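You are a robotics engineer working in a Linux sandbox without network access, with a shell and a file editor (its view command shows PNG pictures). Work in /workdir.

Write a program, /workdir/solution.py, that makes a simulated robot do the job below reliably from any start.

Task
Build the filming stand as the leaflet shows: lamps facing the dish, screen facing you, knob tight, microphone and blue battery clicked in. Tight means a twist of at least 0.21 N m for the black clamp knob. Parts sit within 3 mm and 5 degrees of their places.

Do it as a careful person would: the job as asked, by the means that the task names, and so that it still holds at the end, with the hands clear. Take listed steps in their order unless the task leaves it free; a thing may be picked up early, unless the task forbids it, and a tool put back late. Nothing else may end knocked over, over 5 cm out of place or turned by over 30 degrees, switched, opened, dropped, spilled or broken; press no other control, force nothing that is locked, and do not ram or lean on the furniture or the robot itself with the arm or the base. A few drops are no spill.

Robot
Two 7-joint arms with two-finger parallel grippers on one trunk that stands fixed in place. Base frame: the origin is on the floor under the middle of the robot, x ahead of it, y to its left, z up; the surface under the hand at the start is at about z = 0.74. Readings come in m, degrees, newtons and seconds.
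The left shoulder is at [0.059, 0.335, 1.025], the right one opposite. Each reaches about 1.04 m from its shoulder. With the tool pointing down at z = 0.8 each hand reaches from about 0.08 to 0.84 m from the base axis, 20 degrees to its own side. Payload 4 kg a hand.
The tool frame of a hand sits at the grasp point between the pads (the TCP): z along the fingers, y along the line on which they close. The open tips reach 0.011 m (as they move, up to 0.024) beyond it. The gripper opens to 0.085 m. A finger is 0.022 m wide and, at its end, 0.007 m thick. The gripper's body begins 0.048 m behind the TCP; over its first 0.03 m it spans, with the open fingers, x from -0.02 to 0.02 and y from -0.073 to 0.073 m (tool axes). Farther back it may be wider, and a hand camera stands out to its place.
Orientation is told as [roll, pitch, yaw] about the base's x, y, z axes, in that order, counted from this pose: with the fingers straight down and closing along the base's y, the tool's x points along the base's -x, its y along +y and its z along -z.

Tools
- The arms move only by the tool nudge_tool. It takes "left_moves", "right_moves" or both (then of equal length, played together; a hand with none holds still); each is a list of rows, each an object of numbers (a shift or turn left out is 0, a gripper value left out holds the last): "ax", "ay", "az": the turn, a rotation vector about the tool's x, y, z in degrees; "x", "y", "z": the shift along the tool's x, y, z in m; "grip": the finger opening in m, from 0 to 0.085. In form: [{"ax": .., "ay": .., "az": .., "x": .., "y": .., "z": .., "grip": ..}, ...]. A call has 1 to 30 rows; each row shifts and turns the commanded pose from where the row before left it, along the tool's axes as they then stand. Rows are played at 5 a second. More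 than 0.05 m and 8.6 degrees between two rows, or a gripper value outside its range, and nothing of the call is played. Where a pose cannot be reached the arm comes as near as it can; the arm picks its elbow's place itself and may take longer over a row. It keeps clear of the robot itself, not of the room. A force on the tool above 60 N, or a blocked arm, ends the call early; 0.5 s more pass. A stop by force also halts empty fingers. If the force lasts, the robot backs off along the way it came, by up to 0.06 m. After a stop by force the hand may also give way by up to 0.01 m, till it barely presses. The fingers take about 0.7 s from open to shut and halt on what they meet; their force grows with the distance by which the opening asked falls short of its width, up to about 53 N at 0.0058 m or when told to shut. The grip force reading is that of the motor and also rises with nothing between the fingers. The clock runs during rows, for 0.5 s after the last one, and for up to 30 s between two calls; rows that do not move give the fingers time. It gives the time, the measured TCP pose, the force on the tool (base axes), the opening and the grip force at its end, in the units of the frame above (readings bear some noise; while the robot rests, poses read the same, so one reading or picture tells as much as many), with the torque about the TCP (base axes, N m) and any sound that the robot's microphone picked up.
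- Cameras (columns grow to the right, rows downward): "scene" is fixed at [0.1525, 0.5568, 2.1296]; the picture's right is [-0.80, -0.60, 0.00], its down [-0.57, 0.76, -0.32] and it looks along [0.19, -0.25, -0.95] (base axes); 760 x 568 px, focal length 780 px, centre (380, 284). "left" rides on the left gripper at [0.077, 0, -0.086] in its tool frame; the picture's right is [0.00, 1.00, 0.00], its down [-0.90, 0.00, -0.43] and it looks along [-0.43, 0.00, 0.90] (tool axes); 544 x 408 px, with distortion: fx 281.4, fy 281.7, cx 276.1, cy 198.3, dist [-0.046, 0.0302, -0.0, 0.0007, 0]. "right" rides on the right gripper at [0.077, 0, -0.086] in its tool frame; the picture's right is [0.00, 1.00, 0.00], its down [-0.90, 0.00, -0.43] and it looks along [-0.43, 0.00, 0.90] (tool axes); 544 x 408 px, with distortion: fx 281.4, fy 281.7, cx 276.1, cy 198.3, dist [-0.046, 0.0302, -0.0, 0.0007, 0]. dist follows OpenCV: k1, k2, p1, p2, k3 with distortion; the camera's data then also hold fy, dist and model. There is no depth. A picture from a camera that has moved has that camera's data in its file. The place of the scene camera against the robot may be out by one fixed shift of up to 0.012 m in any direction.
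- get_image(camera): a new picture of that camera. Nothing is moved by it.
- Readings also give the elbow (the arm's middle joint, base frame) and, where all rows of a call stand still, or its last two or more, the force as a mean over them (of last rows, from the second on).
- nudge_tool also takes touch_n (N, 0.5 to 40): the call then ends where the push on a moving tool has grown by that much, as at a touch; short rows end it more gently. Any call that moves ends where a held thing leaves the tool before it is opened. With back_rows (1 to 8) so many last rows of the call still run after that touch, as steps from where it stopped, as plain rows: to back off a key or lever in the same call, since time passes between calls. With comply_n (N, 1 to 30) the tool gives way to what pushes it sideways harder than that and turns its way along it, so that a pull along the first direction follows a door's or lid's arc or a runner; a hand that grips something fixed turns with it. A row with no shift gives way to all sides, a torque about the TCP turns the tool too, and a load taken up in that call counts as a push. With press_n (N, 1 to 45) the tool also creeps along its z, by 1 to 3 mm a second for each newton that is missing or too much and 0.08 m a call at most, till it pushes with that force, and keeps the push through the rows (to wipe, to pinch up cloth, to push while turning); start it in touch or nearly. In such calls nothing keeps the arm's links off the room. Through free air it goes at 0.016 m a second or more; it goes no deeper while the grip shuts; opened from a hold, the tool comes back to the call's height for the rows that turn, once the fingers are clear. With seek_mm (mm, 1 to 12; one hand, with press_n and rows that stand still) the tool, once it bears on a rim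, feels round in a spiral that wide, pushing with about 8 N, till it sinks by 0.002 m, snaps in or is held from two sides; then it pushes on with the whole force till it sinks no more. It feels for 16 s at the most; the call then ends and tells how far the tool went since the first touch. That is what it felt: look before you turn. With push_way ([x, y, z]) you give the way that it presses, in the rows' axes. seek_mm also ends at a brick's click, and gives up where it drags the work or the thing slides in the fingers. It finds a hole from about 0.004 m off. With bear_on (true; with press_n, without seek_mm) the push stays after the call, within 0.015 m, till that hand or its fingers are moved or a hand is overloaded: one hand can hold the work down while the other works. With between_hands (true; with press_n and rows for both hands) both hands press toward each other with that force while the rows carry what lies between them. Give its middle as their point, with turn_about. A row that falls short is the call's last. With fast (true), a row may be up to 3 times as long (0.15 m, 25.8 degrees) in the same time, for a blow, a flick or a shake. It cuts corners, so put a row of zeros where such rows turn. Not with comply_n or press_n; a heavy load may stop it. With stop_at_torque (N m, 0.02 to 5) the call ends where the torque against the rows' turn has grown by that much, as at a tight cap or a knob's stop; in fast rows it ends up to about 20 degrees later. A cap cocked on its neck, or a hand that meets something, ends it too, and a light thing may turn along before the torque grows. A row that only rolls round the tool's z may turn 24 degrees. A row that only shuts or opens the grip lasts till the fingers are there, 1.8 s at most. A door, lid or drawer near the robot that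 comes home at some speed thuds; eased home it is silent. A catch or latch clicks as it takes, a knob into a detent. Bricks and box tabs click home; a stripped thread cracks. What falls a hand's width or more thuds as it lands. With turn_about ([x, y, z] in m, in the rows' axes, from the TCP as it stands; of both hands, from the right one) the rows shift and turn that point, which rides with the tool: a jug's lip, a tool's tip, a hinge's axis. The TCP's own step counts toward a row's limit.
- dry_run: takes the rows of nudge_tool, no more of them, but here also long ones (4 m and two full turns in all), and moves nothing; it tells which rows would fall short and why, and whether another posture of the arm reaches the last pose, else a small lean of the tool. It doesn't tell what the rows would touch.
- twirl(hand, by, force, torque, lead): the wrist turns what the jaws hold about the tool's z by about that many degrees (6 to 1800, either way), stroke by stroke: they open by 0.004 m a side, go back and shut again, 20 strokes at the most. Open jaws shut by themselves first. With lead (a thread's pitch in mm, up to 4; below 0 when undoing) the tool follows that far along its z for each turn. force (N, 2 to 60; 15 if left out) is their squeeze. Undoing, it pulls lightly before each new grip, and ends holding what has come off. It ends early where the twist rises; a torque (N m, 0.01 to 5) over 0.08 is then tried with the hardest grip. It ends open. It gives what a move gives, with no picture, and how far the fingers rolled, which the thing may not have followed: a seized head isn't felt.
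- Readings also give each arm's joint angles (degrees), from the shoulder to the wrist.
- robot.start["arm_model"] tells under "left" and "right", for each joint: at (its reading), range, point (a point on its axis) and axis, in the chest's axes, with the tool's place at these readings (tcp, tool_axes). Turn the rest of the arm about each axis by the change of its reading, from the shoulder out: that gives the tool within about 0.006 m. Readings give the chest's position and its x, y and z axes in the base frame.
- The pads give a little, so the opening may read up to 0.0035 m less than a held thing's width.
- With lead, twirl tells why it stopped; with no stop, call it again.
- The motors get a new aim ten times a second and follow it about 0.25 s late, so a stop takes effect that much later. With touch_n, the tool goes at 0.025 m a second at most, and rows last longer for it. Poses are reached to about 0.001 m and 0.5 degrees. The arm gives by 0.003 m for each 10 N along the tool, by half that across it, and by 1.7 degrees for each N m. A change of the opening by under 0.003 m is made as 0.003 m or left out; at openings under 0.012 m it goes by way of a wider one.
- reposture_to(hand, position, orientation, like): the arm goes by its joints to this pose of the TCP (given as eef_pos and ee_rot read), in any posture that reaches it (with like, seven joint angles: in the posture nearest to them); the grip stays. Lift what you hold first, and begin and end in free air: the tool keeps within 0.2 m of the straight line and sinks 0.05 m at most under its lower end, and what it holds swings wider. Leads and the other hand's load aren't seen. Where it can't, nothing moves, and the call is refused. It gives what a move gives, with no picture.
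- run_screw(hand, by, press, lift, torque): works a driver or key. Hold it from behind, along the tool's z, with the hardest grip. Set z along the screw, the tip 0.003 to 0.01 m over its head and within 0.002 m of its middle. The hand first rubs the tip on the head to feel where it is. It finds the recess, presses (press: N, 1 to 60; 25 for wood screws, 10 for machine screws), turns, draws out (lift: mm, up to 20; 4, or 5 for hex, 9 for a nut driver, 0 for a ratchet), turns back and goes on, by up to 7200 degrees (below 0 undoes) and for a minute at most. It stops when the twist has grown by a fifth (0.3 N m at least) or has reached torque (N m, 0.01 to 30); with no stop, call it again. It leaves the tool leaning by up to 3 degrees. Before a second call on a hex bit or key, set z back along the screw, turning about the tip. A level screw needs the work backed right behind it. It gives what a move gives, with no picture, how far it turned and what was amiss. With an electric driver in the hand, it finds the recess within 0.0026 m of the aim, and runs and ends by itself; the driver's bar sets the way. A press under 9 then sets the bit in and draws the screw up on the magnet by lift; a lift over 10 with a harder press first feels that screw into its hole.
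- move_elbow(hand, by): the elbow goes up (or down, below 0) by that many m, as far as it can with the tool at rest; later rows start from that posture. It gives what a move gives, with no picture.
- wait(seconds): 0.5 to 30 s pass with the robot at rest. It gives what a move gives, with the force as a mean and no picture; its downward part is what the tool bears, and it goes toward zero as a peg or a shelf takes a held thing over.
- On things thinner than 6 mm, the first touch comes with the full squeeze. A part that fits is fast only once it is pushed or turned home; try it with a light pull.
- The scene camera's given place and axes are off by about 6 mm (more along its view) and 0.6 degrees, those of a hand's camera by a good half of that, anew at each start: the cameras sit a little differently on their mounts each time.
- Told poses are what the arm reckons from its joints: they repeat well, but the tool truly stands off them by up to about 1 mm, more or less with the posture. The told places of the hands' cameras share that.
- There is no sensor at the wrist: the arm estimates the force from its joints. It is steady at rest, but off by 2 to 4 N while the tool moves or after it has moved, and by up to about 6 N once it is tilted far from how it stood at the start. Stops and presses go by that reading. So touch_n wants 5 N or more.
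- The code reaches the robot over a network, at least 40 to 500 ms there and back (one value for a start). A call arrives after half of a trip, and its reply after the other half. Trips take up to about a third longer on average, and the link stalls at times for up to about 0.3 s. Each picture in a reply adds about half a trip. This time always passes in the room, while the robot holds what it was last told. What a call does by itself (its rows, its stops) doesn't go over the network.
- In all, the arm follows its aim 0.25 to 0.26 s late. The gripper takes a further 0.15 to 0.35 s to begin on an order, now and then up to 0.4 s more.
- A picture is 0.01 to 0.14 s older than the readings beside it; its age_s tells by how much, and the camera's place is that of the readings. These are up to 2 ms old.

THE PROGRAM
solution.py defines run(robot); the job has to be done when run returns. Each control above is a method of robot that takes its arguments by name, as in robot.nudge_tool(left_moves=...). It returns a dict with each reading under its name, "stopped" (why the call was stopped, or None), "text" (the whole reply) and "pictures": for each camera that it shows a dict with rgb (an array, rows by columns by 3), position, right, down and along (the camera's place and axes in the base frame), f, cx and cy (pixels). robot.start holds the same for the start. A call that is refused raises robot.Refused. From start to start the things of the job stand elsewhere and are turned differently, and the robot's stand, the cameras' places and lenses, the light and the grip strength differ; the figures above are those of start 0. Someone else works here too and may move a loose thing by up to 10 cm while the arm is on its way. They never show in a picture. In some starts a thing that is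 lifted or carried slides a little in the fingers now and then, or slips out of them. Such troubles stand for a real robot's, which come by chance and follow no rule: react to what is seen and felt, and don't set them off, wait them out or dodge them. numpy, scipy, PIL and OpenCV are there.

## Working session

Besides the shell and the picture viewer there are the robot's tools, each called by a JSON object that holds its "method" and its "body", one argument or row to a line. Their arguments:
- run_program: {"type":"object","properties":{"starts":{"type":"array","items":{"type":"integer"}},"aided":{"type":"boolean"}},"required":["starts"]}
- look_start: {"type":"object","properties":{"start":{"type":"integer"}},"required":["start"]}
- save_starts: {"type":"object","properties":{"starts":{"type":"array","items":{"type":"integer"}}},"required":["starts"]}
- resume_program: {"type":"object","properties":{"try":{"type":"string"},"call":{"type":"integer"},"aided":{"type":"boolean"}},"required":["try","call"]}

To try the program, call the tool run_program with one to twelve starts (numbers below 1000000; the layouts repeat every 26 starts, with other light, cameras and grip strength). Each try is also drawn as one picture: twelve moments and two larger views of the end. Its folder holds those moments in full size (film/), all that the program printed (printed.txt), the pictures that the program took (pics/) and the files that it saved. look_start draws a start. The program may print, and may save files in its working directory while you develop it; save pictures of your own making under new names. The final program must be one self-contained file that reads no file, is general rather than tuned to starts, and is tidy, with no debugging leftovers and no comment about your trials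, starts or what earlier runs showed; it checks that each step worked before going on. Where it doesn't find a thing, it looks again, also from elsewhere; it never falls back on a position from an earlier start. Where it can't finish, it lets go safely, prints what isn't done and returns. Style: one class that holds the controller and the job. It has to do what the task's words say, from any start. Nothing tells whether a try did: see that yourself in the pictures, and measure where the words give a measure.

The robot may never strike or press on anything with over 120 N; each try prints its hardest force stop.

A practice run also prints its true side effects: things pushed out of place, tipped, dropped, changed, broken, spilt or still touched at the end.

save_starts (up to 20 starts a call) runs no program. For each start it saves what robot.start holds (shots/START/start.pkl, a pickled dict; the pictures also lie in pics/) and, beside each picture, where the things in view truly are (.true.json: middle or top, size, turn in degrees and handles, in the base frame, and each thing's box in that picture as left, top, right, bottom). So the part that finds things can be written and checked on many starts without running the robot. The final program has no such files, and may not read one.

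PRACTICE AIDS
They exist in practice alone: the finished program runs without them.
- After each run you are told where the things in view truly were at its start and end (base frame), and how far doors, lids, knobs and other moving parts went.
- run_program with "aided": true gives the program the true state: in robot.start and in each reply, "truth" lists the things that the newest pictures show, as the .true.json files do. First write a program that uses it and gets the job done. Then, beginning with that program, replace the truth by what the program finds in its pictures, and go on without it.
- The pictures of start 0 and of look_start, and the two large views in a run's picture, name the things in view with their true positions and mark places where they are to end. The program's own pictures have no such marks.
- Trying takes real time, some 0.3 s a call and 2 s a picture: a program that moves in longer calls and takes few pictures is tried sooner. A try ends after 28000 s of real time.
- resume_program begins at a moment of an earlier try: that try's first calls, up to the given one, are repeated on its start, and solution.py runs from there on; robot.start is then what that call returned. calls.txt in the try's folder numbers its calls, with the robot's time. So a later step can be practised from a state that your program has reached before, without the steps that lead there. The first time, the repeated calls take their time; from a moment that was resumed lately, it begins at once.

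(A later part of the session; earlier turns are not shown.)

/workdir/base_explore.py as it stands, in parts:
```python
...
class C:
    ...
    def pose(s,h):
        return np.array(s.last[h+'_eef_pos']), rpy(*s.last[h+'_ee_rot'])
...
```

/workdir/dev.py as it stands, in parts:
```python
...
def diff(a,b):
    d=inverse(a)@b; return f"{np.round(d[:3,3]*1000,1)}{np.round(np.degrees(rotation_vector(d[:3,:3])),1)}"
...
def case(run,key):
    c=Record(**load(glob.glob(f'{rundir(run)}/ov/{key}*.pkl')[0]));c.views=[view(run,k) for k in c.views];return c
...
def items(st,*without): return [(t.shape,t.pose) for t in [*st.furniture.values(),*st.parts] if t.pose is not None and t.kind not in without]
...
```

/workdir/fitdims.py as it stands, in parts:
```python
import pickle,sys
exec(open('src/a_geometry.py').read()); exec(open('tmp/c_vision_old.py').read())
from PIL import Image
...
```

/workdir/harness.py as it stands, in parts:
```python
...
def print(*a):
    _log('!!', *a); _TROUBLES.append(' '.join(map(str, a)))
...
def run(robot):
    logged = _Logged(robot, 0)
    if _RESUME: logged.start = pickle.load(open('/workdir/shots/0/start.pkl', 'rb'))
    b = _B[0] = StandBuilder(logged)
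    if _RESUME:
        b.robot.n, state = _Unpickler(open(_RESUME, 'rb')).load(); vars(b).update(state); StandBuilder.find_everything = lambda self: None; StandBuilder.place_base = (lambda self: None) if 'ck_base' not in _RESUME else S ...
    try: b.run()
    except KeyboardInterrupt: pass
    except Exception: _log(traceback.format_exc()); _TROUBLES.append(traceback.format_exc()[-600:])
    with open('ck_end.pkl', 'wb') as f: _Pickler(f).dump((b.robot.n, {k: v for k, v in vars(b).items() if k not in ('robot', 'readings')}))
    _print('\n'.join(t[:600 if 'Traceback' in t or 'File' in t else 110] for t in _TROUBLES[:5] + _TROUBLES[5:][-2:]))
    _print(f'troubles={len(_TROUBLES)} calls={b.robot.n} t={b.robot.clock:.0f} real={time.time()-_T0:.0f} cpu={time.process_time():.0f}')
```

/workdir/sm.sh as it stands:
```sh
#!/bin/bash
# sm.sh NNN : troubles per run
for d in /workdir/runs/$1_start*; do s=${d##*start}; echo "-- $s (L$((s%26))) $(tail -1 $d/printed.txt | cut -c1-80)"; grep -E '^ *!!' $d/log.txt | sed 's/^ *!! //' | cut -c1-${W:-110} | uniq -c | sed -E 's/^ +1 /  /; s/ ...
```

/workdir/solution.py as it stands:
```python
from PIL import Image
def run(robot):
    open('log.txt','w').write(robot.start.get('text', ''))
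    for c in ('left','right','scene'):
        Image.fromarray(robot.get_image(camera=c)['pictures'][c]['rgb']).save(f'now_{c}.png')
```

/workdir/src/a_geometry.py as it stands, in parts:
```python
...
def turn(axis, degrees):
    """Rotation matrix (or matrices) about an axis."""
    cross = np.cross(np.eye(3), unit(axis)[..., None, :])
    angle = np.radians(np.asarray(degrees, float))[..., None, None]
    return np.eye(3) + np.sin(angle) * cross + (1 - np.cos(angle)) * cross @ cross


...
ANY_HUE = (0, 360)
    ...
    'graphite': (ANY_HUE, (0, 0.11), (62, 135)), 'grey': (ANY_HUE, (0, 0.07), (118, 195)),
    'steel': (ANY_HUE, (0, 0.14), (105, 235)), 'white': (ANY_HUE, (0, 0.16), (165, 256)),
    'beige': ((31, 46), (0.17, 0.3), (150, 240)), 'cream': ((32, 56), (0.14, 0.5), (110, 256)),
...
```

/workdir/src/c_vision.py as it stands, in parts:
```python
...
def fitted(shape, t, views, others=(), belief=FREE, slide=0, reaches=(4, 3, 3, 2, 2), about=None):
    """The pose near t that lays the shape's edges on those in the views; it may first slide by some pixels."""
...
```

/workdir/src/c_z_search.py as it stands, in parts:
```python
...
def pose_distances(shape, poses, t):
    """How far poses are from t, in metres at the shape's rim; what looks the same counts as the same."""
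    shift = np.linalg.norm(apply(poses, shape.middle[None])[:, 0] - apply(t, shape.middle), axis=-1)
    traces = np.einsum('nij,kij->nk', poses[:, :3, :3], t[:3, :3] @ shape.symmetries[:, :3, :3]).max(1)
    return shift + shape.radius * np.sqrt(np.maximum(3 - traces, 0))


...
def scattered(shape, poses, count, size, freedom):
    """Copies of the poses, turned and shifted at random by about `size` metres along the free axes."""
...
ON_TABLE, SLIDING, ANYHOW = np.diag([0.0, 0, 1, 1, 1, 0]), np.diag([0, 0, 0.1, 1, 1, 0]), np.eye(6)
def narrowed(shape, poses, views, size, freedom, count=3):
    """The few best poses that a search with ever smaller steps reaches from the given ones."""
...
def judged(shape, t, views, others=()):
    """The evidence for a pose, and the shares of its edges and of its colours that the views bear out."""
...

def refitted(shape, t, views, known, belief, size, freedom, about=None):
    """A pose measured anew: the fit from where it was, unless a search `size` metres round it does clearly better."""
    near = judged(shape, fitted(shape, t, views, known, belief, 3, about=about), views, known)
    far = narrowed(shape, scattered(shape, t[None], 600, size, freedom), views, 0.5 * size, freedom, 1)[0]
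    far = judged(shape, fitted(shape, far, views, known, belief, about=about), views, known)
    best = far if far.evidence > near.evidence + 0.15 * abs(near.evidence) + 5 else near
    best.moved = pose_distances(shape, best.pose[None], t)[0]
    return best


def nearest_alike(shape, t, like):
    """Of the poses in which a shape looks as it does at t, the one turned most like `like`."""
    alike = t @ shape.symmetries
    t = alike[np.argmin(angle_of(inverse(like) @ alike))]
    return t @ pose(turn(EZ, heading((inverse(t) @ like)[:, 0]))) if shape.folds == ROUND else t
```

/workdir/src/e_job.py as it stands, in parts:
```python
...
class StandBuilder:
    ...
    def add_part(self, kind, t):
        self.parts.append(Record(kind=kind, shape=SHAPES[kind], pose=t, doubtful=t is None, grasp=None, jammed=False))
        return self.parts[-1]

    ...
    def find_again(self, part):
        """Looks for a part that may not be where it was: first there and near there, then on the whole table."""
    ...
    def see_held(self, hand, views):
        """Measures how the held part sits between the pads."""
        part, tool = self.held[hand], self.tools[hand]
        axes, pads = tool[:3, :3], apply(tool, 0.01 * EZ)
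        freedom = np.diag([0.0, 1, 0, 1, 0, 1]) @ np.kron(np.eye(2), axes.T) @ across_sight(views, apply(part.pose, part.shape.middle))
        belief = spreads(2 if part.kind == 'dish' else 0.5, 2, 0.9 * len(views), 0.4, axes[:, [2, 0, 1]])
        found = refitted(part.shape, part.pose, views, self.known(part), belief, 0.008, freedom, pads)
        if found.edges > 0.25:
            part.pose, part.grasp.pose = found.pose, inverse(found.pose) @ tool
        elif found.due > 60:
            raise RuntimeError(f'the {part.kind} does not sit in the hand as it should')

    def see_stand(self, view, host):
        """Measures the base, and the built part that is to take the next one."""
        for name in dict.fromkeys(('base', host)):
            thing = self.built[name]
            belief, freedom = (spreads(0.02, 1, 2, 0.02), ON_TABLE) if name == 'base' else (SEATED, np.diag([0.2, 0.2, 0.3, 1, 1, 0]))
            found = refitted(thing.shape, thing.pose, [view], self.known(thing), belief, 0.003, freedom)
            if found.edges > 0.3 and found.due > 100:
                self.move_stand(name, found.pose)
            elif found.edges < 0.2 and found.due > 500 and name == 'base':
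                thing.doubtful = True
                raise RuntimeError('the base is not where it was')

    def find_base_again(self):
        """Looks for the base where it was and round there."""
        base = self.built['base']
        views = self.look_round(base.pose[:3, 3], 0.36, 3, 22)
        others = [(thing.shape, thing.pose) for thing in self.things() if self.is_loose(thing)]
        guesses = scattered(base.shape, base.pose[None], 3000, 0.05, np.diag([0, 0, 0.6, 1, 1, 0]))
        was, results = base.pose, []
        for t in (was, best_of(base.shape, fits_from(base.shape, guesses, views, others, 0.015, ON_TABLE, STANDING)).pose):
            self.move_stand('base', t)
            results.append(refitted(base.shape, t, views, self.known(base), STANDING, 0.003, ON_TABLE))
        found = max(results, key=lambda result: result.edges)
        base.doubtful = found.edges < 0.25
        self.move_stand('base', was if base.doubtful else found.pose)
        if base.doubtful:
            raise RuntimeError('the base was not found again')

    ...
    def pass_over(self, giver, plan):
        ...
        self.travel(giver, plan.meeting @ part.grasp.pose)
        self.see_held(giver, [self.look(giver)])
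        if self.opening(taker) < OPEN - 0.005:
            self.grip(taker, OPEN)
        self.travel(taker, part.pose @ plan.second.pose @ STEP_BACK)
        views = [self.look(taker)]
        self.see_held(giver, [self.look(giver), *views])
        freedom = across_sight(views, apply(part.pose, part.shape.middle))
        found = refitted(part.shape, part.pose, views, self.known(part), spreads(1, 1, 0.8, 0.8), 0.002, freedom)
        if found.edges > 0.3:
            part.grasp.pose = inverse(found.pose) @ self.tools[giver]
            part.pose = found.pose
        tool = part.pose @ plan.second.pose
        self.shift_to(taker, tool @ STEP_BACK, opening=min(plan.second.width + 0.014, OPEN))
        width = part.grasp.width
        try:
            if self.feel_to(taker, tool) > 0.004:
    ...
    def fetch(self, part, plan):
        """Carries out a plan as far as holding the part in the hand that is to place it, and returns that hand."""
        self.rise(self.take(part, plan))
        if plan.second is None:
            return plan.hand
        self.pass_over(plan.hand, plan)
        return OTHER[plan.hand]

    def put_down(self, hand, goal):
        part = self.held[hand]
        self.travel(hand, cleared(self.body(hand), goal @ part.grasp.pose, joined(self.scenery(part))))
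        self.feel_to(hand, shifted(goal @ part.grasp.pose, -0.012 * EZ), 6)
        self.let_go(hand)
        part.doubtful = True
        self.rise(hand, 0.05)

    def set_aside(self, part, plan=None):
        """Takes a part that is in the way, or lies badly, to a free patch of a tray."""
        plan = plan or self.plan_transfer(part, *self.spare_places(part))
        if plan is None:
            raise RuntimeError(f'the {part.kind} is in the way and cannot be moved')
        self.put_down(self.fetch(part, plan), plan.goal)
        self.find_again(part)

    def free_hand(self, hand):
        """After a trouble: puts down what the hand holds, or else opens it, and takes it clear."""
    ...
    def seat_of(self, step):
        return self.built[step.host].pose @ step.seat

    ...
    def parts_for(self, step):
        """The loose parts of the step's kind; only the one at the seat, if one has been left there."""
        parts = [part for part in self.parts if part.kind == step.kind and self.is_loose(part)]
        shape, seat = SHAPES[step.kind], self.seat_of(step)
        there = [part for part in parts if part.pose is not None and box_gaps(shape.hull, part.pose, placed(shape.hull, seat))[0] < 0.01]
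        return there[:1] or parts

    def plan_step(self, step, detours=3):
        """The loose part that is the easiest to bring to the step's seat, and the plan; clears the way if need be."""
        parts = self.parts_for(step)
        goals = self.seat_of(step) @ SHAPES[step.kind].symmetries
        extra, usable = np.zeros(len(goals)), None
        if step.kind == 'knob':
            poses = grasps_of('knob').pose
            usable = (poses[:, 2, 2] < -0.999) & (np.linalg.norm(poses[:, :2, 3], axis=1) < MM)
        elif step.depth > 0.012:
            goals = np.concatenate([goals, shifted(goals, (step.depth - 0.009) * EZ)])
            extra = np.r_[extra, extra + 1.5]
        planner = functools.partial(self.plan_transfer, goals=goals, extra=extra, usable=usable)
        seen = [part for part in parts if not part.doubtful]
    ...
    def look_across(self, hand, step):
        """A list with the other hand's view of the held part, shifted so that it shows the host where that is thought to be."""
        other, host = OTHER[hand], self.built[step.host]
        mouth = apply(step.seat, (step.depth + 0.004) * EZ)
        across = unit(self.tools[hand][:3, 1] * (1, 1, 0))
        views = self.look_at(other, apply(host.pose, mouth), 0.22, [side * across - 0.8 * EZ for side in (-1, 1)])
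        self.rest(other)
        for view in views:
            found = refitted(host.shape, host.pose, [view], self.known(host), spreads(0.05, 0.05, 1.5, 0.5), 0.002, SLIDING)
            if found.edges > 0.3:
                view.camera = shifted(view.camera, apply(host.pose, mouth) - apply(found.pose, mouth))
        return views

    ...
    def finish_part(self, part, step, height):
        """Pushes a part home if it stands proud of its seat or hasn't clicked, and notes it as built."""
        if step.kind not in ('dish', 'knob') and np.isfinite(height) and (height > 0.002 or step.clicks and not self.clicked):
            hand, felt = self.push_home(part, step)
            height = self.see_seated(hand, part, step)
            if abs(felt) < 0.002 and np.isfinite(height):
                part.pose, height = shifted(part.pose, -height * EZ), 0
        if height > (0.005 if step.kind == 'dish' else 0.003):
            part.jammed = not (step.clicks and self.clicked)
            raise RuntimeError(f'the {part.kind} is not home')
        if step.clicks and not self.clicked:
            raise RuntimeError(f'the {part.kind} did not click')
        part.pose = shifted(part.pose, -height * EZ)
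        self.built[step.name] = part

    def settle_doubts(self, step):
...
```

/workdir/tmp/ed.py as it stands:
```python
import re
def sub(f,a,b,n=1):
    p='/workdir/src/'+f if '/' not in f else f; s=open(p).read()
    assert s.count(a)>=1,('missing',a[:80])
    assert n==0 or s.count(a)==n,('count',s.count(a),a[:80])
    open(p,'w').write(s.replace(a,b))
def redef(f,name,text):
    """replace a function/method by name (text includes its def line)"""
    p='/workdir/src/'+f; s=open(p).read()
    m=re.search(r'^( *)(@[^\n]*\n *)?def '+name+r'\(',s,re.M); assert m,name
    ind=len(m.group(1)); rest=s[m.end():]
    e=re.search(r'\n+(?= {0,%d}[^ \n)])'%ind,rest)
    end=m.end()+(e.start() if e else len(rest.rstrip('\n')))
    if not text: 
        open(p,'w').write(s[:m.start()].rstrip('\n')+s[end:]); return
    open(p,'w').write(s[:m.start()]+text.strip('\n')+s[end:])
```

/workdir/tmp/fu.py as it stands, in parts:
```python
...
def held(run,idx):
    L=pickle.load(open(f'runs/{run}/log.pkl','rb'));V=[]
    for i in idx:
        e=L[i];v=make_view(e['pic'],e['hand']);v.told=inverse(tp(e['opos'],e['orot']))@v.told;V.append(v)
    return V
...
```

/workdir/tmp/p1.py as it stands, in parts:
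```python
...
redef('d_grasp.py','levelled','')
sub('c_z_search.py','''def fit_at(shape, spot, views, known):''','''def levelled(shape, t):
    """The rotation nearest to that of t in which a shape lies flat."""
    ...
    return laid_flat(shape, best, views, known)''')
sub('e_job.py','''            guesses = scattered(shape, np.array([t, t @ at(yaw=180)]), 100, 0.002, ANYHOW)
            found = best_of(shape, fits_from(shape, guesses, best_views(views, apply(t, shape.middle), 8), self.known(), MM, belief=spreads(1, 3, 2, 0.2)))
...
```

```bash
cd /workdir && sed -n 95,275p src/c_vision.py
```

```text
    return cv2.remap(image, pixels[..., 0], pixels[..., 1], cv2.INTER_LINEAR, borderMode=cv2.BORDER_REPLICATE)


def facing_weights(shape, eye):
    """How well each edge sample should show from an eye (or eyes) given in the shape's frame."""
    sight = unit(eye[..., None, :] - shape.points)
    a, b = np.sum(sight * shape.normals[0], -1), np.sum(sight * shape.normals[1], -1)
    high, low = np.maximum(a, b), np.minimum(a, b)
    ridge = np.where(high > 0.03, np.where(np.abs(low) < 0.1, 0.5, 1.0), 0)
    return np.choose(shape.kinds, [ridge, 0.3 * (low > 0.15), 1.0 * (high * low < 0), 1.0 * (low > 0.15)])


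def hidden(view, points, others):
    """Whether the hand or other things, given as (shape, pose), hide each point."""
    eye = view.camera[:3, 3]
    out = boxes_hide(view.blinds, eye, points, 0)
    if len(points):
        middle = points.mean(0)
        way, spread = middle - eye, np.linalg.norm(points - middle, axis=1).max()
        for shape, t in others:
            offset = apply(t, shape.middle) - eye
            nearest = np.clip(offset @ way / (way @ way), 0, 1) * way
            if np.linalg.norm(offset - nearest) < shape.radius + spread:
                out |= shape_hides(shape, t, eye, points)
    return out


def visible_edges(view, shape, t, others=()):
    """Indices and weights of the edge samples that a view shows."""
    eye = view.camera[:3, 3]
    weights = facing_weights(shape, apply(inverse(t), eye))
    index = np.nonzero(weights)[0]
    points = apply(t, shape.points[index])
    keep = in_picture(view, *project(view, points))
    index, points = index[keep], points[keep]
    index = index[~hidden(view, points, [(shape, t), *others])]
    return index, weights[index]


def edge_frames(view, points, tangents):
    """Pixels of edge points, the edge's direction and normal there, and pixels per metre along it."""
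    pixels = project(view, points)[0]
    step = project(view, points + tangents * 1e-4)[0] - pixels
    along = unit(step)
    return pixels, along, along[..., ::-1] * (-1, 1), np.linalg.norm(step, axis=-1) / 1e-4


def edge_offsets(view, pixels, along, normal, reach, rising):
    """Distance along the normal to the likeliest edge in the picture, and how distinct that is (0 to 1)."""
    steps = np.arange(-np.ceil(reach) - 1.5, np.ceil(reach) + 1.6, 0.5)
    line = pixels[:, None] + steps[:, None] * normal[:, None]
    profile = sum(sampled(view.image, line + side * along[:, None]) for side in (-1.2, 0, 1.2)) / 3
    change = profile[:, 2:] - profile[:, :-2]
    slope = np.linalg.norm(change, axis=-1) * np.where(change.sum(-1) * rising[:, None] < 0, 0.1, 1)
    level = profile[:, 1:-1].mean(-1)
    before, here, after = slope[:, :-2], slope[:, 1:-1], slope[:, 2:]
    contrast = (here / (0.05 * level[:, 1:-1] + 3.5)) ** 2
    strength = np.where((here >= before) & (here > after), contrast / (1 + contrast), 0)
    places = steps[2:-2] + 0.25 * (before - after) / np.minimum(before - 2 * here + after, -1e-6)
    best = np.argmax(strength * (1 + 0.1 * np.log1p(contrast)) / (1 + (places / reach * 1.5) ** 2), axis=1)
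    rows = np.arange(len(best))
    return np.where(strength[rows, best] > 0, places[rows, best], reach), strength[rows, best]


def direction_bins(along):
    return np.round(np.arctan2(along[..., 1], along[..., 0]) * 8 / np.pi).astype(int) % 8


def closeness(spread):
    """A table that turns stored edge distances into scores."""
    return np.exp(-0.5 * (np.arange(256) / 8 / spread) ** 2).astype(np.float32)


def picture_shift(view, shape, t, seen, reach):
    """The shift in the picture that lays the seen edge samples best on its edges."""
    index, weights = [a[::len(a) // 300 + 1] for a in seen]
    pixels, along, _, scale = edge_frames(view, apply(t, shape.points[index]), shape.tangents[index] @ t[:3, :3].T)
    shifts = np.array(list(itertools.product(range(-reach, reach + 1), repeat=2)))
    x, y = np.clip(pixels.round().astype(int) + shifts[:, None], 0, view.size - 1).transpose(2, 0, 1)
    scores = closeness(1.2)[view.distances[direction_bins(along), y, x]] @ (weights * scale * shape.lengths[index])
    return shifts[np.argmax(scores * (1 - 0.05 * np.sum(shifts ** 2, 1) / reach ** 2))]


def edge_terms(view, shape, t, seen, reach, shift=(0, 0)):
    """For the seen edge samples: world points, gradient of their offset, offset, distinctness and length."""
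    index, weights = seen
    points = apply(t, shape.points[index])
    pixels, along, normal, scale = edge_frames(view, points, shape.tangents[index] @ t[:3, :3].T)
    gradient = np.sum((project(view, points + np.eye(3)[:, None] * 1e-5)[0] - pixels) * normal, -1).T / 1e-5
    rising = np.sum(gradient * (shape.lit[index] @ t[:3, :3].T), 1)
    offsets, strength = edge_offsets(view, pixels + shift, along, normal, reach, rising)
    lengths = weights * scale * shape.lengths[index]
    return Record(points=points, gradient=gradient, offsets=offsets + normal @ shift, strength=strength, lengths=lengths,
                  weights=np.minimum(lengths / 4, 1) * strength / (1 + (offsets / (0.3 * reach)) ** 2) ** 2)


def motion_rows(terms, about):
    return np.hstack([np.cross(terms.points - about, terms.gradient), terms.gradient])


def spreads(tilt, yaw, across, height, axes=np.eye(3)):
    """The weight matrix of a belief about a pose, from its spreads in degrees and millimetres."""
    frame = np.kron(np.eye(2), axes)
    return frame @ np.diag(np.r_[np.radians([tilt, tilt, yaw]), np.array([across, across, height]) * MM] ** -2) @ frame.T


STANDING = spreads(0.02, 10, 20, 0.02)
FREE = spreads(10, 10, 10, 10)
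VIEW_ERROR = spreads(0.03, 0.03, 0.35, 0.35)


def view_equations(rows, camera_rows, terms):
    """Normal equations of one view, allowing for the small error in its camera's place."""
    weighted = np.hstack([rows, camera_rows]).T * np.concatenate([e.weights for e in terms])
    matrix, vector = weighted @ np.hstack([rows, camera_rows]), weighted @ np.concatenate([e.offsets for e in terms])
    gain = matrix[:-6, -6:] @ np.linalg.inv(matrix[-6:, -6:] + VIEW_ERROR)
    return matrix[:-6, :-6] - gain @ matrix[-6:, :-6], vector[:-6] - gain @ vector[-6:]


def fitted(shape, t, views, others=(), belief=FREE, slide=0, reaches=(4, 3, 3, 2, 2), about=None):
    """The pose near t that lays the shape's edges on those in the views; it may first slide by some pixels."""
    about, moved = apply(t, shape.middle) if about is None else about, np.zeros(6)
    for k, reach in enumerate(reaches):
        if k % 3 == 0:
            seen = [visible_edges(view, shape, t, others) for view in views]
        matrix, vector = belief.copy(), -belief @ moved
        for view, edges in zip(views, seen):
            if len(edges[0]) > 5:
                shift = picture_shift(view, shape, t, edges, slide) if slide and not k else (0, 0)
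                terms = edge_terms(view, shape, t, edges, reach, shift)
                more = view_equations(motion_rows(terms, about), motion_rows(terms, view.camera[:3, 3]), [terms])
                matrix, vector = matrix + more[0], vector + more[1]
        change = np.linalg.solve(matrix, vector)
        t, about, moved = twisted(t, change, about), about + change[3:], moved + change
    return t


def calibrate(views, things, mounts, others=(), slides=(12, 6, 3, 0, 0, 0, 0)):
    """Adjusts the corrections of the cameras' mounts together with the poses of things that stand on the table."""
    beliefs = [STANDING] * len(things) + [spreads(0.7, 0.7, 5, 5)] * len(mounts)
    size, hands = 6 * len(beliefs), list(mounts)
    for slide in slides:
        matrix, vector = np.zeros((size, size)), np.zeros(size)
        for k, belief in enumerate(beliefs):
            matrix[6 * k:6 * k + 6, 6 * k:6 * k + 6] = belief
        for k, hand in enumerate(hands, len(things)):
            vector[6 * k:6 * k + 6] = -beliefs[k] @ np.r_[rotation_vector(mounts[hand][:3, :3]), mounts[hand][:3, 3]]
        for view in views:
            view.camera = view.told @ mounts[view.hand]
            rows, camera_rows, terms, slot = [], [], [], 6 * (len(things) + hands.index(view.hand))
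            for k, thing in enumerate(things):
                seen = visible_edges(view, thing.shape, thing.pose, others)
                if len(seen[0]) > 80:
                    shift = picture_shift(view, thing.shape, thing.pose, seen, slide) if slide else (0, 0)
                    terms.append(edge_terms(view, thing.shape, thing.pose, seen, 3 if slide else 2, shift))
                    camera_rows.append(-motion_rows(terms[-1], view.camera[:3, 3]) @ np.kron(np.eye(2), view.camera[:3, :3]))
                    rows.append(np.zeros((len(seen[0]), size)))
                    rows[-1][:, 6 * k:6 * k + 6] = motion_rows(terms[-1], thing.pose[:3, 3])
                    rows[-1][:, slot:slot + 6] = camera_rows[-1]
            if terms:
                more = view_equations(np.vstack(rows), np.vstack(camera_rows), terms)
                matrix, vector = matrix + more[0], vector + more[1]
        changes = np.linalg.solve(matrix, vector).reshape(-1, 6)
        for thing, change in zip(things, changes):
            thing.pose = twisted(thing.pose, change, thing.pose[:3, 3])
        for hand, change in zip(hands, changes[len(things):]):
            mounts[hand] = mounts[hand] @ twisted(np.eye(4), change, np.zeros(3))
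    for view in views:
        view.camera = view.told @ mounts[view.hand]


def edge_match(shape, t, views, others=()):
    """The length in pixels of the shape's edges that the views should show, and of those that they do show."""
    due = found = 0
    for view in views:
        seen = visible_edges(view, shape, t, others)
        if len(seen[0]):
            terms = edge_terms(view, shape, t, seen, 2)
            due += terms.lengths.sum()
            found += terms.lengths @ (terms.strength * np.exp(-0.5 * (terms.offsets / 0.8) ** 2))
    return due, found
```

```bash
cd /workdir && cat dev.py && cat build.py && ./sm.sh 023 3 | cut -c1-220
```

```text
import pickle,sys,time,glob,json,os
for f in sorted(glob.glob('/workdir/src/*.py')): exec(compile(open(f).read(),f,'exec'))
from PIL import Image
np.set_printoptions(precision=2,suppress=True,linewidth=150)
def show(t): return 'None' if t is None else f"{np.round(t[:3,3]*1000,1)} {np.round(Rotation.from_matrix(t[:3,:3]).as_euler('xyz',degrees=True),1)}"
def diff(a,b):
    d=inverse(a)@b; return f"{np.round(d[:3,3]*1000,1)}{np.round(np.degrees(rotation_vector(d[:3,:3])),1)}"
def brief(x): return 'None' if x is None else f"{show(x.pose)} due={x.due:.0f} e={x.edges:.2f} c={x.colours:.2f} ev={x.evidence:.0f} lead={getattr(x,'lead',9):.2f}"
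class Unp(pickle.Unpickler):
    def persistent_load(self,k): return SHAPES[k]
def load(p): return Unp(open(p,'rb')).load()
def rundir(run): return run if '/' in run else '/workdir/runs/'+run
def state(run,name='base'): return Record(**load(f'{rundir(run)}/ck_{name}.pkl')[1])
def view(run,call,corr=None):
    e=pickle.load(open(glob.glob(f'{rundir(run)}/ov/v{call}*.pkl')[0],'rb'));v=make_view(e['picture'],e['hand'],e['tool'],e['blinds'],corr[e['hand']] if corr else e['correction']);v.call=call;v.truth=e['truth'];return v
def views(run,lo=0,hi=9999,corr=None): return [view(run,os.path.basename(f)[1:-4],corr) for f in sorted(glob.glob(f'{rundir(run)}/ov/v*.pkl')) if lo<=int(os.path.basename(f)[1:5])<=hi]
def case(run,key):
    c=Record(**load(glob.glob(f'{rundir(run)}/ov/{key}*.pkl')[0]));c.views=[view(run,k) for k in c.views];return c
def draw(img,view,shape,t,others=(),col=(0,255,0),z=1,off=(0,0)):
    idx,w=visible_edges(view,shape,t,others)
    P=apply(t,shape.points[idx]);T=shape.tangents[idx]@t[:3,:3].T*shape.lengths[idx][:,None]*0.22
    a=(project(view,P-T)[0]-off+0.5)*z-0.5;b=(project(view,P+T)[0]-off+0.5)*z-0.5
    for p,q in zip(a,b): cv2.line(img,tuple((p*16).astype(int)),tuple((q*16).astype(int)),col,1,cv2.LINE_AA,4)
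def tile(view,items,size=380,zoom=1.0,full=False,bare=False,gamma=1):
    if full:
        img=view.image.clip(0,255).astype(np.uint8).copy();z=1;off=np.zeros(2)
    else:
        sh,t=items[0];px=project(view,apply(t,sh.corners))[0].clip(0,view.size);c=(px.min(0)+px.max(0))/2;r=min(max((px.max(0)-px.min(0)).max()/2*1.15/zoom,20),272);z=size/(2*r);off=c-r
        M=np.array([[z,0,(-off[0]+0.5)*z-0.5],[0,z,(-off[1]+0.5)*z-0.5]])
        img=cv2.warpAffine(view.image,M,(size,size),flags=cv2.INTER_CUBIC).clip(0,255).astype(np.uint8)
    if gamma!=1: img=(255*(img/255)**gamma).astype(np.uint8)
    for k,(sh,t) in enumerate([] if bare else items): draw(img,view,sh,t,items[:k]+items[k+1:],z=z,off=off,col=(0,255,0) if k==0 or full else (0,200,255))
    return np.ascontiguousarray(img[::-1,::-1])
def save(T,nc=4,name='/workdir/tmp/m.png'):
    T=list(T)
    while len(T)%nc:T.append(T[0]*0)
    Image.fromarray(np.vstack([np.hstack(T[i:i+nc]) for i in range(0,len(T),nc)])).save(name)
def items(st,*without): return [(t.shape,t.pose) for t in [*st.furniture.values(),*st.parts] if t.pose is not None and t.kind not in without]
NAMES={'camera stand base':'base','small tasting dish':'dish','white reflector card':'card','blue monitor':'monitor','white power bank':'power bank','square column':'column','red boom':'boom','small black camera':'camera','orange windshield':'windshield','lamp stalk':'stalk','grey lamp head':'head','yellow lamp battery':'yellow battery','lamp diffuser':'diffuser'}
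def truths(s):
    seen={}
    for f in glob.glob(f'/workdir/shots/{s%26}/pics/*.true.json'):
        for t in json.load(open(f))['things']:
            if t['name'] in NAMES: seen[(NAMES[t['name']],tuple(t['centre']))]=dict(t,kind=NAMES[t['name']])
    return list(seen.values())
"""python build.py [final] [resume=ck.pkl] [stop=name]"""
import glob,sys,re
text=''.join(open(f).read() for f in sorted(glob.glob('/workdir/src/*.py')))
o=dict(a.split('=') for a in sys.argv[1:] if '=' in a)
if 'final' not in sys.argv:
    r=o.get('resume'); r=r and '/workdir/'+r
    text+=f"\n\n_RESUME={r!r}\n_STOP={o.get('stop')!r}\n"+open('/workdir/harness.py').read()
    if r:
        name=r.split('ck_')[-1][:-4].replace('_',' ')
        print([l for l in open(r.rsplit('/',1)[0]+'/log.txt') if l.startswith('===== '+name+' after')])
open('/workdir/solution.py','w').write(text);compile(text,'solution.py','exec');print(len(text.split('\n')),'lines')
-- 105 (L1) troubles=12 calls=533 t=1211 real=1222 cpu=84
  microphone: reposture_to was refused: it found no way there; nothing moved
  6x reposture_to was refused: it found no way there; nothing moved
  gave up on the microphone
-- 107 (L3) troubles=9 calls=901 t=1530 real=1368 cpu=292
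  7x power bank: the power bank is nowhere to be seen
  gave up on the power bank
  Not done: power bank, left stalk, right stalk, left lamp, right lamp, left diffuser, right diffuser, left lamp
-- 109 (L5) troubles=14 calls=811 t=1938 real=2047 cpu=101
  base: the base is not as it was
  left lamp: the head does not go into its seat
  right lamp battery: the yellow battery slipped out of the right hand
-- 111 (L7) troubles=9 calls=705 t=1749 real=1735 cpu=113
  blue battery: the right hand did not get hold of the blue battery
  blue battery: the right hand met something on its way down to the blue battery
  5x blue battery: the blue battery did not click
-- 112 (L8) troubles=9 calls=676 t=1412 real=1464 cpu=84
  blue battery: reposture_to was refused: it found no way there; nothing moved
  2x reposture_to was refused: it found no way there; nothing moved
  4x blue battery: the blue battery did not click
-- 122 (L18) troubles=9 calls=707 t=1502 real=1635 cpu=84
  7x blue battery: the blue battery did not click
  gave up on the blue battery
  Not done: blue battery
-- 124 (L20) troubles=10 calls=718 t=1663 real=1756 cpu=88
  left stalk: the left hand did not arrive: it fell short
  7x blue battery: the blue battery did not click
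  gave up on the blue battery
-- 126 (L22) troubles=7 calls=659 t=1405 real=1451 cpu=94
  2x windshield: the windshield slipped out of the right hand
  the right hand did not arrive: stopped in row 1 (right hand): the held thing left the tool; the commanded pose
  windshield: the windshield slipped out of the right hand
```

```bash
cd /workdir && cp -r src tmp/src_023 && cat > tmp/e1.py <<'EOF'
from ed import *
sub('e_job.py',"doubtful=t is None, grasp=None, jammed=False))","doubtful=t is None, grasp=None, jammed=False, keyed=False))")
sub('e_job.py',"""        parts = self.parts_for(step)
        goals = self.seat_of(step) @ SHAPES[step.kind].symmetries
""","""        parts, turns = self.parts_for(step), SHAPES[step.kind].symmetries
        goals = self.seat_of(step) @ (turns[turns[:, 2, 2] > 0] if parts[0].keyed else turns)
""")
sub('e_job.py',"""        if step.clicks and not self.clicked:
            raise RuntimeError(f'the {part.kind} did not click')
""","""        if step.clicks and not self.clicked:
            if part.shape.reversible:  # then its catch is at the other end
                part.pose, part.keyed, part.jammed = part.pose @ pose(turn(EX, 180), 2 * part.shape.middle), True, True
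            raise RuntimeError(f'the {part.kind} did not click')
""")
sub('e_job.py',"""        self.put_down(self.fetch(part, plan), plan.goal)
        self.find_again(part)
""","""        self.put_down(self.fetch(part, plan), plan.goal)
        self.find_again(part)
        part.pose = nearest_alike(part.shape, part.pose, plan.goal)
""")
EOF
cd tmp && python e1.py && cd .. && python build.py resume=runs/023_start122/ck_blue_battery.pkl
```

```text
['===== blue battery after call 536 t=1200 real=1257\n']
2843 lines
```

{"method": "resume_program", "body": {
  "try": "023_start122",
  "call": 536
}}

```text
start 122: the program ran to its end; ended at 1200 s after 0 calls; force stops 0; side effects: none; picture: runs/032_start122/film.png
truly, at the start (base frame, m): camera stand base middle [0.618, 0.032, 0.772], turned -92.0 degrees; small tasting dish middle [0.439, 0.187, 0.763], turned 162.0 degrees; white reflector card middle [0.618, 0.415, 0.79], turned -90.0 degrees; blue monitor middle [0.618, 0.26, 0.807], turned -90.0 degrees; white power bank middle [0.808, 0.299, 0.75], turned -95.0 degrees; square column middle [0.698, 0.445, 0.843], turned -90.0 degrees; red boom middle [0.502, 0.462, 0.766], turned 154.0 degrees; small black camera middle [0.585, -0.5, 0.76], turned 157.0 degrees; orange windshield middle [0.443, -0.198, 0.768], turned -165.0 degrees; lamp stalk middle [0.698, 0.36, 0.795], turned -90.0 degrees; grey lamp head middle [0.413, -0.101, 0.771], turned -43.0 degrees; yellow lamp battery middle [0.471, -0.355, 0.77], turned 67.0 degrees; lamp diffuser middle [0.693, -0.18, 0.781], turned -90.0 degrees; lamp stalk middle [0.698, 0.3, 0.795], turned -90.0 degrees; grey lamp head middle [0.772, -0.466, 0.758], turned -112.0 degrees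; yellow lamp battery middle [0.45, -0.28, 0.77], turned 98.0 degrees
truly, at the end (base frame, m): camera stand base middle [0.548, 0.026, 0.772], turned -90.0 degrees; small tasting dish middle [0.518, 0.026, 0.768], turned -129.0 degrees; white reflector card middle [0.574, 0.025, 0.795], turned -90.0 degrees; blue monitor middle [0.62, 0.104, 0.812], turned -90.0 degrees; white power bank middle [0.62, -0.053, 0.797], turned 89.0 degrees; square column middle [0.617, 0.026, 0.848], turned -90.0 degrees; red boom middle [0.584, 0.027, 0.917], turned -90.0 degrees; small black camera middle [0.517, 0.027, 0.929], turned 90.0 degrees; orange windshield middle [0.663, 0.027, 0.973], turned 130.0 degrees; lamp stalk middle [0.517, -0.074, 0.8], turned -90.0 degrees; grey lamp head middle [0.518, 0.123, 0.85], turned 0.0 degrees; yellow lamp battery middle [0.518, 0.127, 0.873], turned 0.0 degrees; lamp diffuser middle [0.517, -0.058, 0.86], turned -1.0 degrees; lamp stalk middle [0.518, 0.126, 0.8], turned -90.0 degrees; grey lamp head middle [0.517, -0.071, 0.85], turned 179.0 degrees; yellow lamp battery middle [0.518, -0.076, 0.873], turned -1.0 degrees
^^^^^^^^^^^^^^^^^^^^^^^^^^^^^^^^^^^^^^^^^^
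  File "solution.py", line 2828, in _persist2
    out = _persist(self, name, *a, **k)
  File "solution.py", line 2687, in persist
    return action()
  File "solution.py", line 2635, in fit_part
    part, plan = self.plan_step(step)
                 ~~~~~~~~~~~~~~^^^^^^
  File "solution.py", line 2403, in plan_step
    goals = self.seat_of(step) @ (turns[turns[:, 2, 2] > 0] if parts[0].keyed else turns)
                                                               ^^^^^^^^^^^^^^
AttributeError: 'types.SimpleNamespace' object has no attribute 'keyed'

troubles=1 calls=536 t=0 real=1045 cpu=1
```

```bash
cd /workdir && python - <<'EOF'
s=open('harness.py').read()
s=s.replace("    try: b.run()\n","""        fresh = vars(b.add_part('card', None)); b.parts.pop()
        for p in b.parts: vars(p).update({k: v for k, v in fresh.items() if not hasattr(p, k)})
    try: b.run()
""")
open('harness.py','w').write(s)
EOF
python build.py resume=runs/023_start122/ck_blue_battery.pkl
```

```text
['===== blue battery after call 536 t=1200 real=1257\n']
2845 lines
```

{"method": "resume_program", "body": {
  "try": "023_start122",
  "call": 536
}}

```text
start 122: the program ran to its end; ended at 1428 s after 117 calls; force stops 0; side effects: none; picture: runs/033_start122/film.png
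truly, at the start (base frame, m): camera stand base middle [0.618, 0.032, 0.772], turned -92.0 degrees; small tasting dish middle [0.439, 0.187, 0.763], turned 162.0 degrees; white reflector card middle [0.618, 0.415, 0.79], turned -90.0 degrees; blue monitor middle [0.618, 0.26, 0.807], turned -90.0 degrees; white power bank middle [0.808, 0.299, 0.75], turned -95.0 degrees; square column middle [0.698, 0.445, 0.843], turned -90.0 degrees; red boom middle [0.502, 0.462, 0.766], turned 154.0 degrees; small black camera middle [0.585, -0.5, 0.76], turned 157.0 degrees; orange windshield middle [0.443, -0.198, 0.768], turned -165.0 degrees; lamp stalk middle [0.698, 0.36, 0.795], turned -90.0 degrees; grey lamp head middle [0.413, -0.101, 0.771], turned -43.0 degrees; yellow lamp battery middle [0.471, -0.355, 0.77], turned 67.0 degrees; lamp diffuser middle [0.693, -0.18, 0.781], turned -90.0 degrees; lamp stalk middle [0.698, 0.3, 0.795], turned -90.0 degrees; grey lamp head middle [0.772, -0.466, 0.758], turned -112.0 degrees; yellow lamp battery middle [0.45, -0.28, 0.77], turned 98.0 degrees
truly, at the end (base frame, m): camera stand base middle [0.548, 0.026, 0.772], turned -90.0 degrees; small tasting dish middle [0.518, 0.026, 0.768], turned -129.0 degrees; white reflector card middle [0.574, 0.025, 0.795], turned -90.0 degrees; blue monitor middle [0.62, 0.104, 0.812], turned -90.0 degrees; white power bank middle [0.62, -0.053, 0.797], turned 89.0 degrees; square column middle [0.618, 0.026, 0.848], turned -90.0 degrees; red boom middle [0.584, 0.026, 0.917], turned -90.0 degrees; small black camera middle [0.516, 0.026, 0.929], turned 90.0 degrees; orange windshield middle [0.663, 0.026, 0.973], turned 130.0 degrees; grey lamp head middle [0.518, 0.123,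 0.85], turned 0.0 degrees; yellow lamp battery middle [0.518, 0.127, 0.873], turned 0.0 degrees; lamp diffuser middle [0.517, -0.058, 0.86], turned -1.0 degrees; grey lamp head middle [0.517, -0.071, 0.85], turned 179.0 degrees; yellow lamp battery middle [0.518, -0.076, 0.873], turned -1.0 degrees; lamp diffuser middle [0.518, 0.11, 0.86], turned -180.0 degrees; black clamp knob middle [0.617, 0.026, 0.943], turned -22.0 degrees
blue battery: the blue battery did not click
The filming stand is built.
troubles=2 calls=653 t=1428 real=271 cpu=9
```

```bash
cd /workdir && grep -n "press_in\|heard\|click\|snap" runs/033_start122/log.txt | cut -c1-260; echo; awk '/> press_in/{f=1} /< press_in/{f=0; print "--"} f' runs/033_start122/log.txt | cut -c1-200
```

```text
44: > press_in left blue battery [517.1  26.2 980.4][179.9  -1.6  89.7] [-0.01  0.01  1.  ] 0.0000
53: < press_in cpu=0.0 True
84:!! blue battery: the blue battery did not click
133: > press_in right blue battery [516.4  24.9 983.5][179.6  -0.9  90.1] [-0.01 -0.01  1.  ] 0.0000
141:  #633 t=1398 nudge r n=6  p=[515.   25.8 983.2] r=[  1.   2. -90.] F=[-6.4 -2.6 34. ] w=9.9 g=45 q=[33 39 -9 63  5 77 49]  heard: snap
143: < press_in cpu=0.0 True

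 > press_in left blue battery [517.1  26.2 980.4][179.9  -1.6  89.7] [-0.01  0.01  1.  ] 0.0000
  #565 t=1257 nudge l n=7 {'touch_n': 6} p=[516.6  25.7 982. ] r=[  0.   2. -90.] F=[-0.8  1.   3.5] w=9.9 g=46 q=[  48   37   26   68  -14   79 -113] STOP stopped in row 7 (left hand): the force on t
  #566 t=1259 nudge l n=6  p=[516.9  25.5 981.7] r=[  0.   1. -90.] F=[-2.   1.1  8.8] w=9.9 g=46 q=[  48   37   26   68  -14   78 -113]  
  #567 t=1260 nudge l n=6  p=[516.5  25.2 981.3] r=[  0.   1. -90.] F=[-4.1  1.1 16.7] w=9.9 g=45 q=[  48   37   26   69  -14   78 -113]  
  #568 t=1262 nudge l n=6  p=[516.2  25.2 981. ] r=[  0.   1. -90.] F=[-5.9  1.7 24.3] w=9.9 g=46 q=[  48   37   26   69  -14   78 -113]  
  #569 t=1264 nudge l n=6  p=[516.   25.3 980.8] r=[  0.   1. -90.] F=[-8.6  2.4 32.4] w=9.9 g=46 q=[  48   37   26   69  -14   78 -113]  
  #570 t=1266 nudge l n=6  p=[515.8  25.3 980.6] r=[  1.   1. -90.] F=[-10.6   2.8  40.4] w=9.9 g=46 q=[  48   37   26   69  -14   77 -113]  
  #571 t=1267 nudge l n=5  p=[515.6  25.2 980.5] r=[  1.   1. -90.] F=[-11.5   3.4  45. ] w=9.9 g=45 q=[  48   36   26   70  -14   77 -113]  
  #572 t=1270 nudge l n=10  p=[516.5  25.1 981. ] r=[  0.   1. -90.] F=[-7.2  1.4 26.8] w=9.9 g=46 q=[  48   37   26   69  -14   77 -113]  
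--
 > press_in right blue battery [516.4  24.9 983.5][179.6  -0.9  90.1] [-0.01 -0.01  1.  ] 0.0000
  #626 t=1376 nudge r n=7 {'touch_n': 6} p=[516.3  25.  995.9] r=[  0.   1. -90.] F=[-0.1 -1.7  2.3] w=9.9 g=46 q=[34 39 -8 60  5 81 49] STOP stopped in row 5 (right hand): the force on the tool chang
  #627 t=1388 nudge r n=1 {'press_n': 10, 'seek_mm': 3, 'push_way': [-0.0, -0.0, 1.0]} p=[515.9  22.8 990.4] r=[  1.   1. -91.] F=[ 0.4 -1.7  2.1] w=9.9 g=46 q=[33 39 -9 62  5 79 49] STOP stopped in r
  #628 t=1389 nudge r n=3 {'touch_n': 11} p=[515.4  23.7 989.8] r=[  0.   1. -90.] F=[-1.7 -1.6 11.8] w=9.9 g=46 q=[33 39 -9 62  5 79 49]  
  #629 t=1391 nudge r n=4  p=[515.5  24.4 989.7] r=[  0.   1. -90.] F=[-2.4 -1.2 13.8] w=9.9 g=46 q=[33 39 -9 62  5 79 49]  
  #630 t=1392 nudge r n=5  p=[515.3  24.3 989.2] r=[  1.   2. -90.] F=[-2.5 -0.4 18.3] w=9.9 g=46 q=[33 39 -9 62  5 78 49]  
  #631 t=1394 nudge r n=6  p=[515.3  24.9 988.3] r=[  1.   1. -90.] F=[-4.1 -1.9 24.1] w=9.9 g=46 q=[33 39 -9 62  5 78 49]  
  #632 t=1396 nudge r n=6  p=[515.4  25.4 986.8] r=[  1.   2. -90.] F=[-5.5 -2.2 30.4] w=9.9 g=46 q=[33 39 -9 62  5 78 49]  
  #633 t=1398 nudge r n=6  p=[515.   25.8 983.2] r=[  1.   2. -90.] F=[-6.4 -2.6 34. ] w=9.9 g=45 q=[33 39 -9 63  5 77 49]  heard: snap
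  #634 t=1400 nudge r n=8  p=[515.7  25.3 983.6] r=[  1.   2. -90.] F=[-3.3 -0.8 20.9] w=9.9 g=46 q=[33 39 -9 63  5 77 49]  
--
```

```bash
cd /workdir && cat > tmp/e2.py <<'EOF'
from ed import *
redef('c_z_search.py','refitted','''
def refitted(shape, t, views, known, belief, sizes, freedom, about=None):
    """A pose measured anew: the fit from where it was, unless a search so many metres round it does clearly better."""
    def result(start, slide=0):
        found = judged(shape, fitted(shape, start, views, known, belief, slide, about=about), views, known)
        found.moved = pose_distances(shape, found.pose[None], t)[0]
        return found

    best = result(t, 3)
    for size in sizes:
        for start in narrowed(shape, scattered(shape, t[None], 600, size, freedom), views, 0.5 * size, freedom, min(len(sizes), 2)):
            far = result(start)
            lead = np.clip(8 * (far.moved - best.moved), 0, 0.17)
            if far.evidence > best.evidence + 0.15 * abs(best.evidence) + 5 and far.edges > best.edges + lead:
                best = far
    return best
''')
sub('e_job.py',"belief, 0.008, freedom, pads)","belief, (0.004, 0.008, 0.016), freedom, pads)")
sub('e_job.py',"belief, 0.003, freedom)","belief, [0.003], freedom)",2)
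sub('e_job.py',"STANDING, 0.003, ON_TABLE)","STANDING, [0.003], ON_TABLE)")
sub('e_job.py',"0.8, 0.8), 0.002, freedom)","0.8, 0.8), [0.002], freedom)")
sub('e_job.py',"1.5, 0.5), 0.002, SLIDING)","1.5, 0.5), [0.002], SLIDING)")
sub('a_geometry.py',"'steel': (ANY_HUE, (0, 0.14), (105, 235)), 'white': (ANY_HUE, (0, 0.16), (165, 256)),","'steel': (ANY_HUE, (0, 0.26), (70, 256)), 'white': (ANY_HUE, (0, 0.16), (165, 256)),")
EOF
cd tmp && python e2.py && cd .. && grep -n "refitted(" src/*.py | cut -c1-200; cat > tmp/heldstat.py <<'EOF'
from dev import *
from multiprocessing import Pool
def one(f):
    r=f.split('/')[1];k=os.path.basename(f)[:8];c=case(r,k);belief,size,freedom,about=c.args
    near = judged(c.shape, fitted(c.shape, c.t, c.views, c.known, belief, 3, about=about), c.views, c.known)
    t0=time.time();far = refitted(c.shape,c.t,c.views,c.known,belief,(0.004,0.008,0.016),freedom,about);t0=time.time()-t0
    was = judged(c.shape,c.pose,c.views,c.known)
    d=lambda x:pose_distances(c.shape,x.pose[None],c.t)[0]*1000
    return r,k,f.split('_')[-1][:-4],len(c.views),[(d(x),x.due,x.edges,x.colours,x.evidence,diff(c.t,x.pose)) for x in (near,far,was)],t0
if __name__=='__main__':
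    fs=sorted(f for p in sys.argv[1:] for f in glob.glob(f'runs/{p}*/ov/*see_held*.pkl'))
    R=Pool(2).map(one,fs);pickle.dump(R,open('tmp/held.pkl','wb'));print(len(R),np.mean([r[-1] for r in R]))
    for r,k,kind,n,x,_ in R:
        if max(x[1][0],x[2][0])>6: print(r[:3],r[9:],k,kind[:8],n,' | '.join(f'd={a[0]:.0f} due={a[1]:.0f} e={a[2]:.2f} c={a[3]:.2f}' for a in x))
EOF
time python tmp/heldstat.py 017 023
```

```text
src/c_z_search.py:386:def refitted(shape, t, views, known, belief, sizes, freedom, about=None):
src/e_job.py:438:        found = refitted(part.shape, part.pose, views, self.known(part), belief, (0.004, 0.008, 0.016), freedom, pads)
src/e_job.py:449:            found = refitted(thing.shape, thing.pose, [view], self.known(thing), belief, [0.003], freedom)
src/e_job.py:465:            results.append(refitted(base.shape, t, views, self.known(base), STANDING, [0.003], ON_TABLE))
src/e_job.py:594:        found = refitted(part.shape, part.pose, [view], self.known(part), belief, [0.003], freedom)
src/e_job.py:615:        found = refitted(part.shape, part.pose, views, self.known(part), spreads(1, 1, 0.8, 0.8), [0.002], freedom)
src/e_job.py:870:            found = refitted(host.shape, host.pose, [view], self.known(host), spreads(0.05, 0.05, 1.5, 0.5), [0.002], SLIDING)
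617 0.13940225350798818
017 101 0255_046 stalk 1 d=2 due=168 e=0.36 c=0.88 | d=1 due=156 e=0.48 c=0.88 | d=23 due=88 e=0.45 c=0.80
017 101 0261_049 stalk 2 d=2 due=275 e=0.33 c=0.82 | d=23 due=519 e=0.63 c=0.98 | d=23 due=532 e=0.41 c=0.98
017 80 0185_045 stalk 1 d=0 due=189 e=0.39 c=0.97 | d=12 due=210 e=0.50 c=0.97 | d=12 due=213 e=0.49 c=0.98
017 80 0192_048 stalk 2 d=0 due=323 e=0.37 c=0.88 | d=7 due=405 e=0.46 c=0.95 | d=1 due=307 e=0.39 c=0.85
017 80 0205_053 stalk 2 d=1 due=331 e=0.35 c=0.86 | d=12 due=346 e=0.57 c=0.98 | d=1 due=323 e=0.42 c=0.87
017 80 0219_058 stalk 2 d=1 due=320 e=0.40 c=0.86 | d=1 due=320 e=0.40 c=0.86 | d=13 due=385 e=0.60 c=0.97
017 82 0205_046 stalk 1 d=0 due=175 e=0.41 c=0.97 | d=12 due=197 e=0.61 c=0.98 | d=0 due=175 e=0.41 c=0.97
017 82 0351_111 yellowba 2 d=1 due=323 e=0.60 c=0.96 | d=8 due=367 e=0.72 c=0.87 | d=7 due=367 e=0.72 c=0.87
017 82 0366_118 yellowba 1 d=0 due=281 e=0.49 c=0.87 | d=12 due=319 e=0.59 c=0.75 | d=0 due=281 e=0.49 c=0.87
017 90 0074_006 card 2 d=5 due=756 e=0.52 c=0.94 | d=10 due=785 e=0.72 c=0.96 | d=10 due=774 e=0.67 c=0.95
017 90 0324_112 yellowba 1 d=2 due=287 e=0.33 c=0.85 | d=7 due=290 e=0.46 c=0.82 | d=7 due=290 e=0.46 c=0.82
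017 90 0330_116 yellowba 2 d=3 due=340 e=0.53 c=0.79 | d=10 due=347 e=0.71 c=0.91 | d=8 due=345 e=0.59 c=0.92
017 93 0206_041 stalk 1 d=0 due=141 e=0.48 c=0.97 | d=1 due=140 e=0.62 c=0.97 | d=6 due=184 e=0.52 c=0.97
017 93 0213_044 stalk 2 d=3 due=325 e=0.38 c=0.92 | d=6 due=318 e=0.57 c=0.98 | d=3 due=326 e=0.38 c=0.95
017 99 0498_173 camera 1 d=2 due=858 e=0.22 c=0.74 | d=2 due=838 e=0.38 c=0.72 | d=35 due=427 e=0.24 c=0.68
023 109 0149_033 powerban 2 d=2 due=652 e=0.34 c=0.90 | d=10 due=584 e=0.65 c=0.90 | d=9 due=584 e=0.61 c=0.90
023 109 0212_056 head 1 d=0 due=1085 e=0.19 c=0.84 | d=77 due=515 e=0.37 c=0.95 | d=17 due=1059 e=0.28 c=0.91
023 109 0219_060 head 2 d=1 due=1125 e=0.13 c=0.91 | d=26 due=1006 e=0.51 c=0.98 | d=26 due=1007 e=0.51 c=0.98
023 109 0349_115 diffuser 2 d=2 due=302 e=0.40 c=0.76 | d=10 due=266 e=0.55 c=0.81 | d=2 due=291 e=0.34 c=0.79
023 109 0460_156 boom 1 d=2 due=2074 e=0.21 c=0.85 | d=2 due=2074 e=0.21 c=0.85 | d=18 due=2209 e=0.33 c=0.94
023 109 0467_160 boom 2 d=2 due=3475 e=0.28 c=0.76 | d=28 due=3144 e=0.54 c=0.91 | d=21 due=3067 e=0.28 c=0.82
023 109 0474_163 boom 1 d=2 due=1872 e=0.26 c=0.88 | d=12 due=2022 e=0.62 c=0.99 | d=12 due=2038 e=0.61 c=0.99
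023 109 0672_226 bluebatt 1 d=0 due=99 e=0.50 c=0.80 | d=12 due=168 e=0.63 c=0.50 | d=4 due=184 e=0.54 c=0.59
023 112 0406_135 boom 1 d=2 due=1063 e=0.16 c=0.92 | d=18 due=1114 e=0.40 c=0.98 | d=19 due=1106 e=0.42 c=0.98
023 112 0412_139 boom 2 d=2 due=2406 e=0.35 c=0.92 | d=11 due=2431 e=0.68 c=0.95 | d=11 due=2408 e=0.66 c=0.94
023 124 0190_042 stalk 2 d=1 due=238 e=0.67 c=0.85 | d=1 due=238 e=0.67 c=0.85 | d=38 due=364 e=0.43 c=0.85
023 124 0533_185 windshie 1 d=0 due=147 e=0.35 c=0.66 | d=6 due=129 e=0.44 c=0.69 | d=6 due=129 e=0.44 c=0.69
023 126 0585_184 windshie 1 d=0 due=144 e=0.26 c=0.65 | d=7 due=135 e=0.36 c=0.66 | d=7 due=135 e=0.38 c=0.66
023 126 0592_188 windshie 2 d=1 due=274 e=0.30 c=0.71 | d=8 due=271 e=0.49 c=0.69 | d=8 due=271 e=0.50 c=0.70
real	1m28.360s
user	2m45.468s
sys	0m7.163s
```

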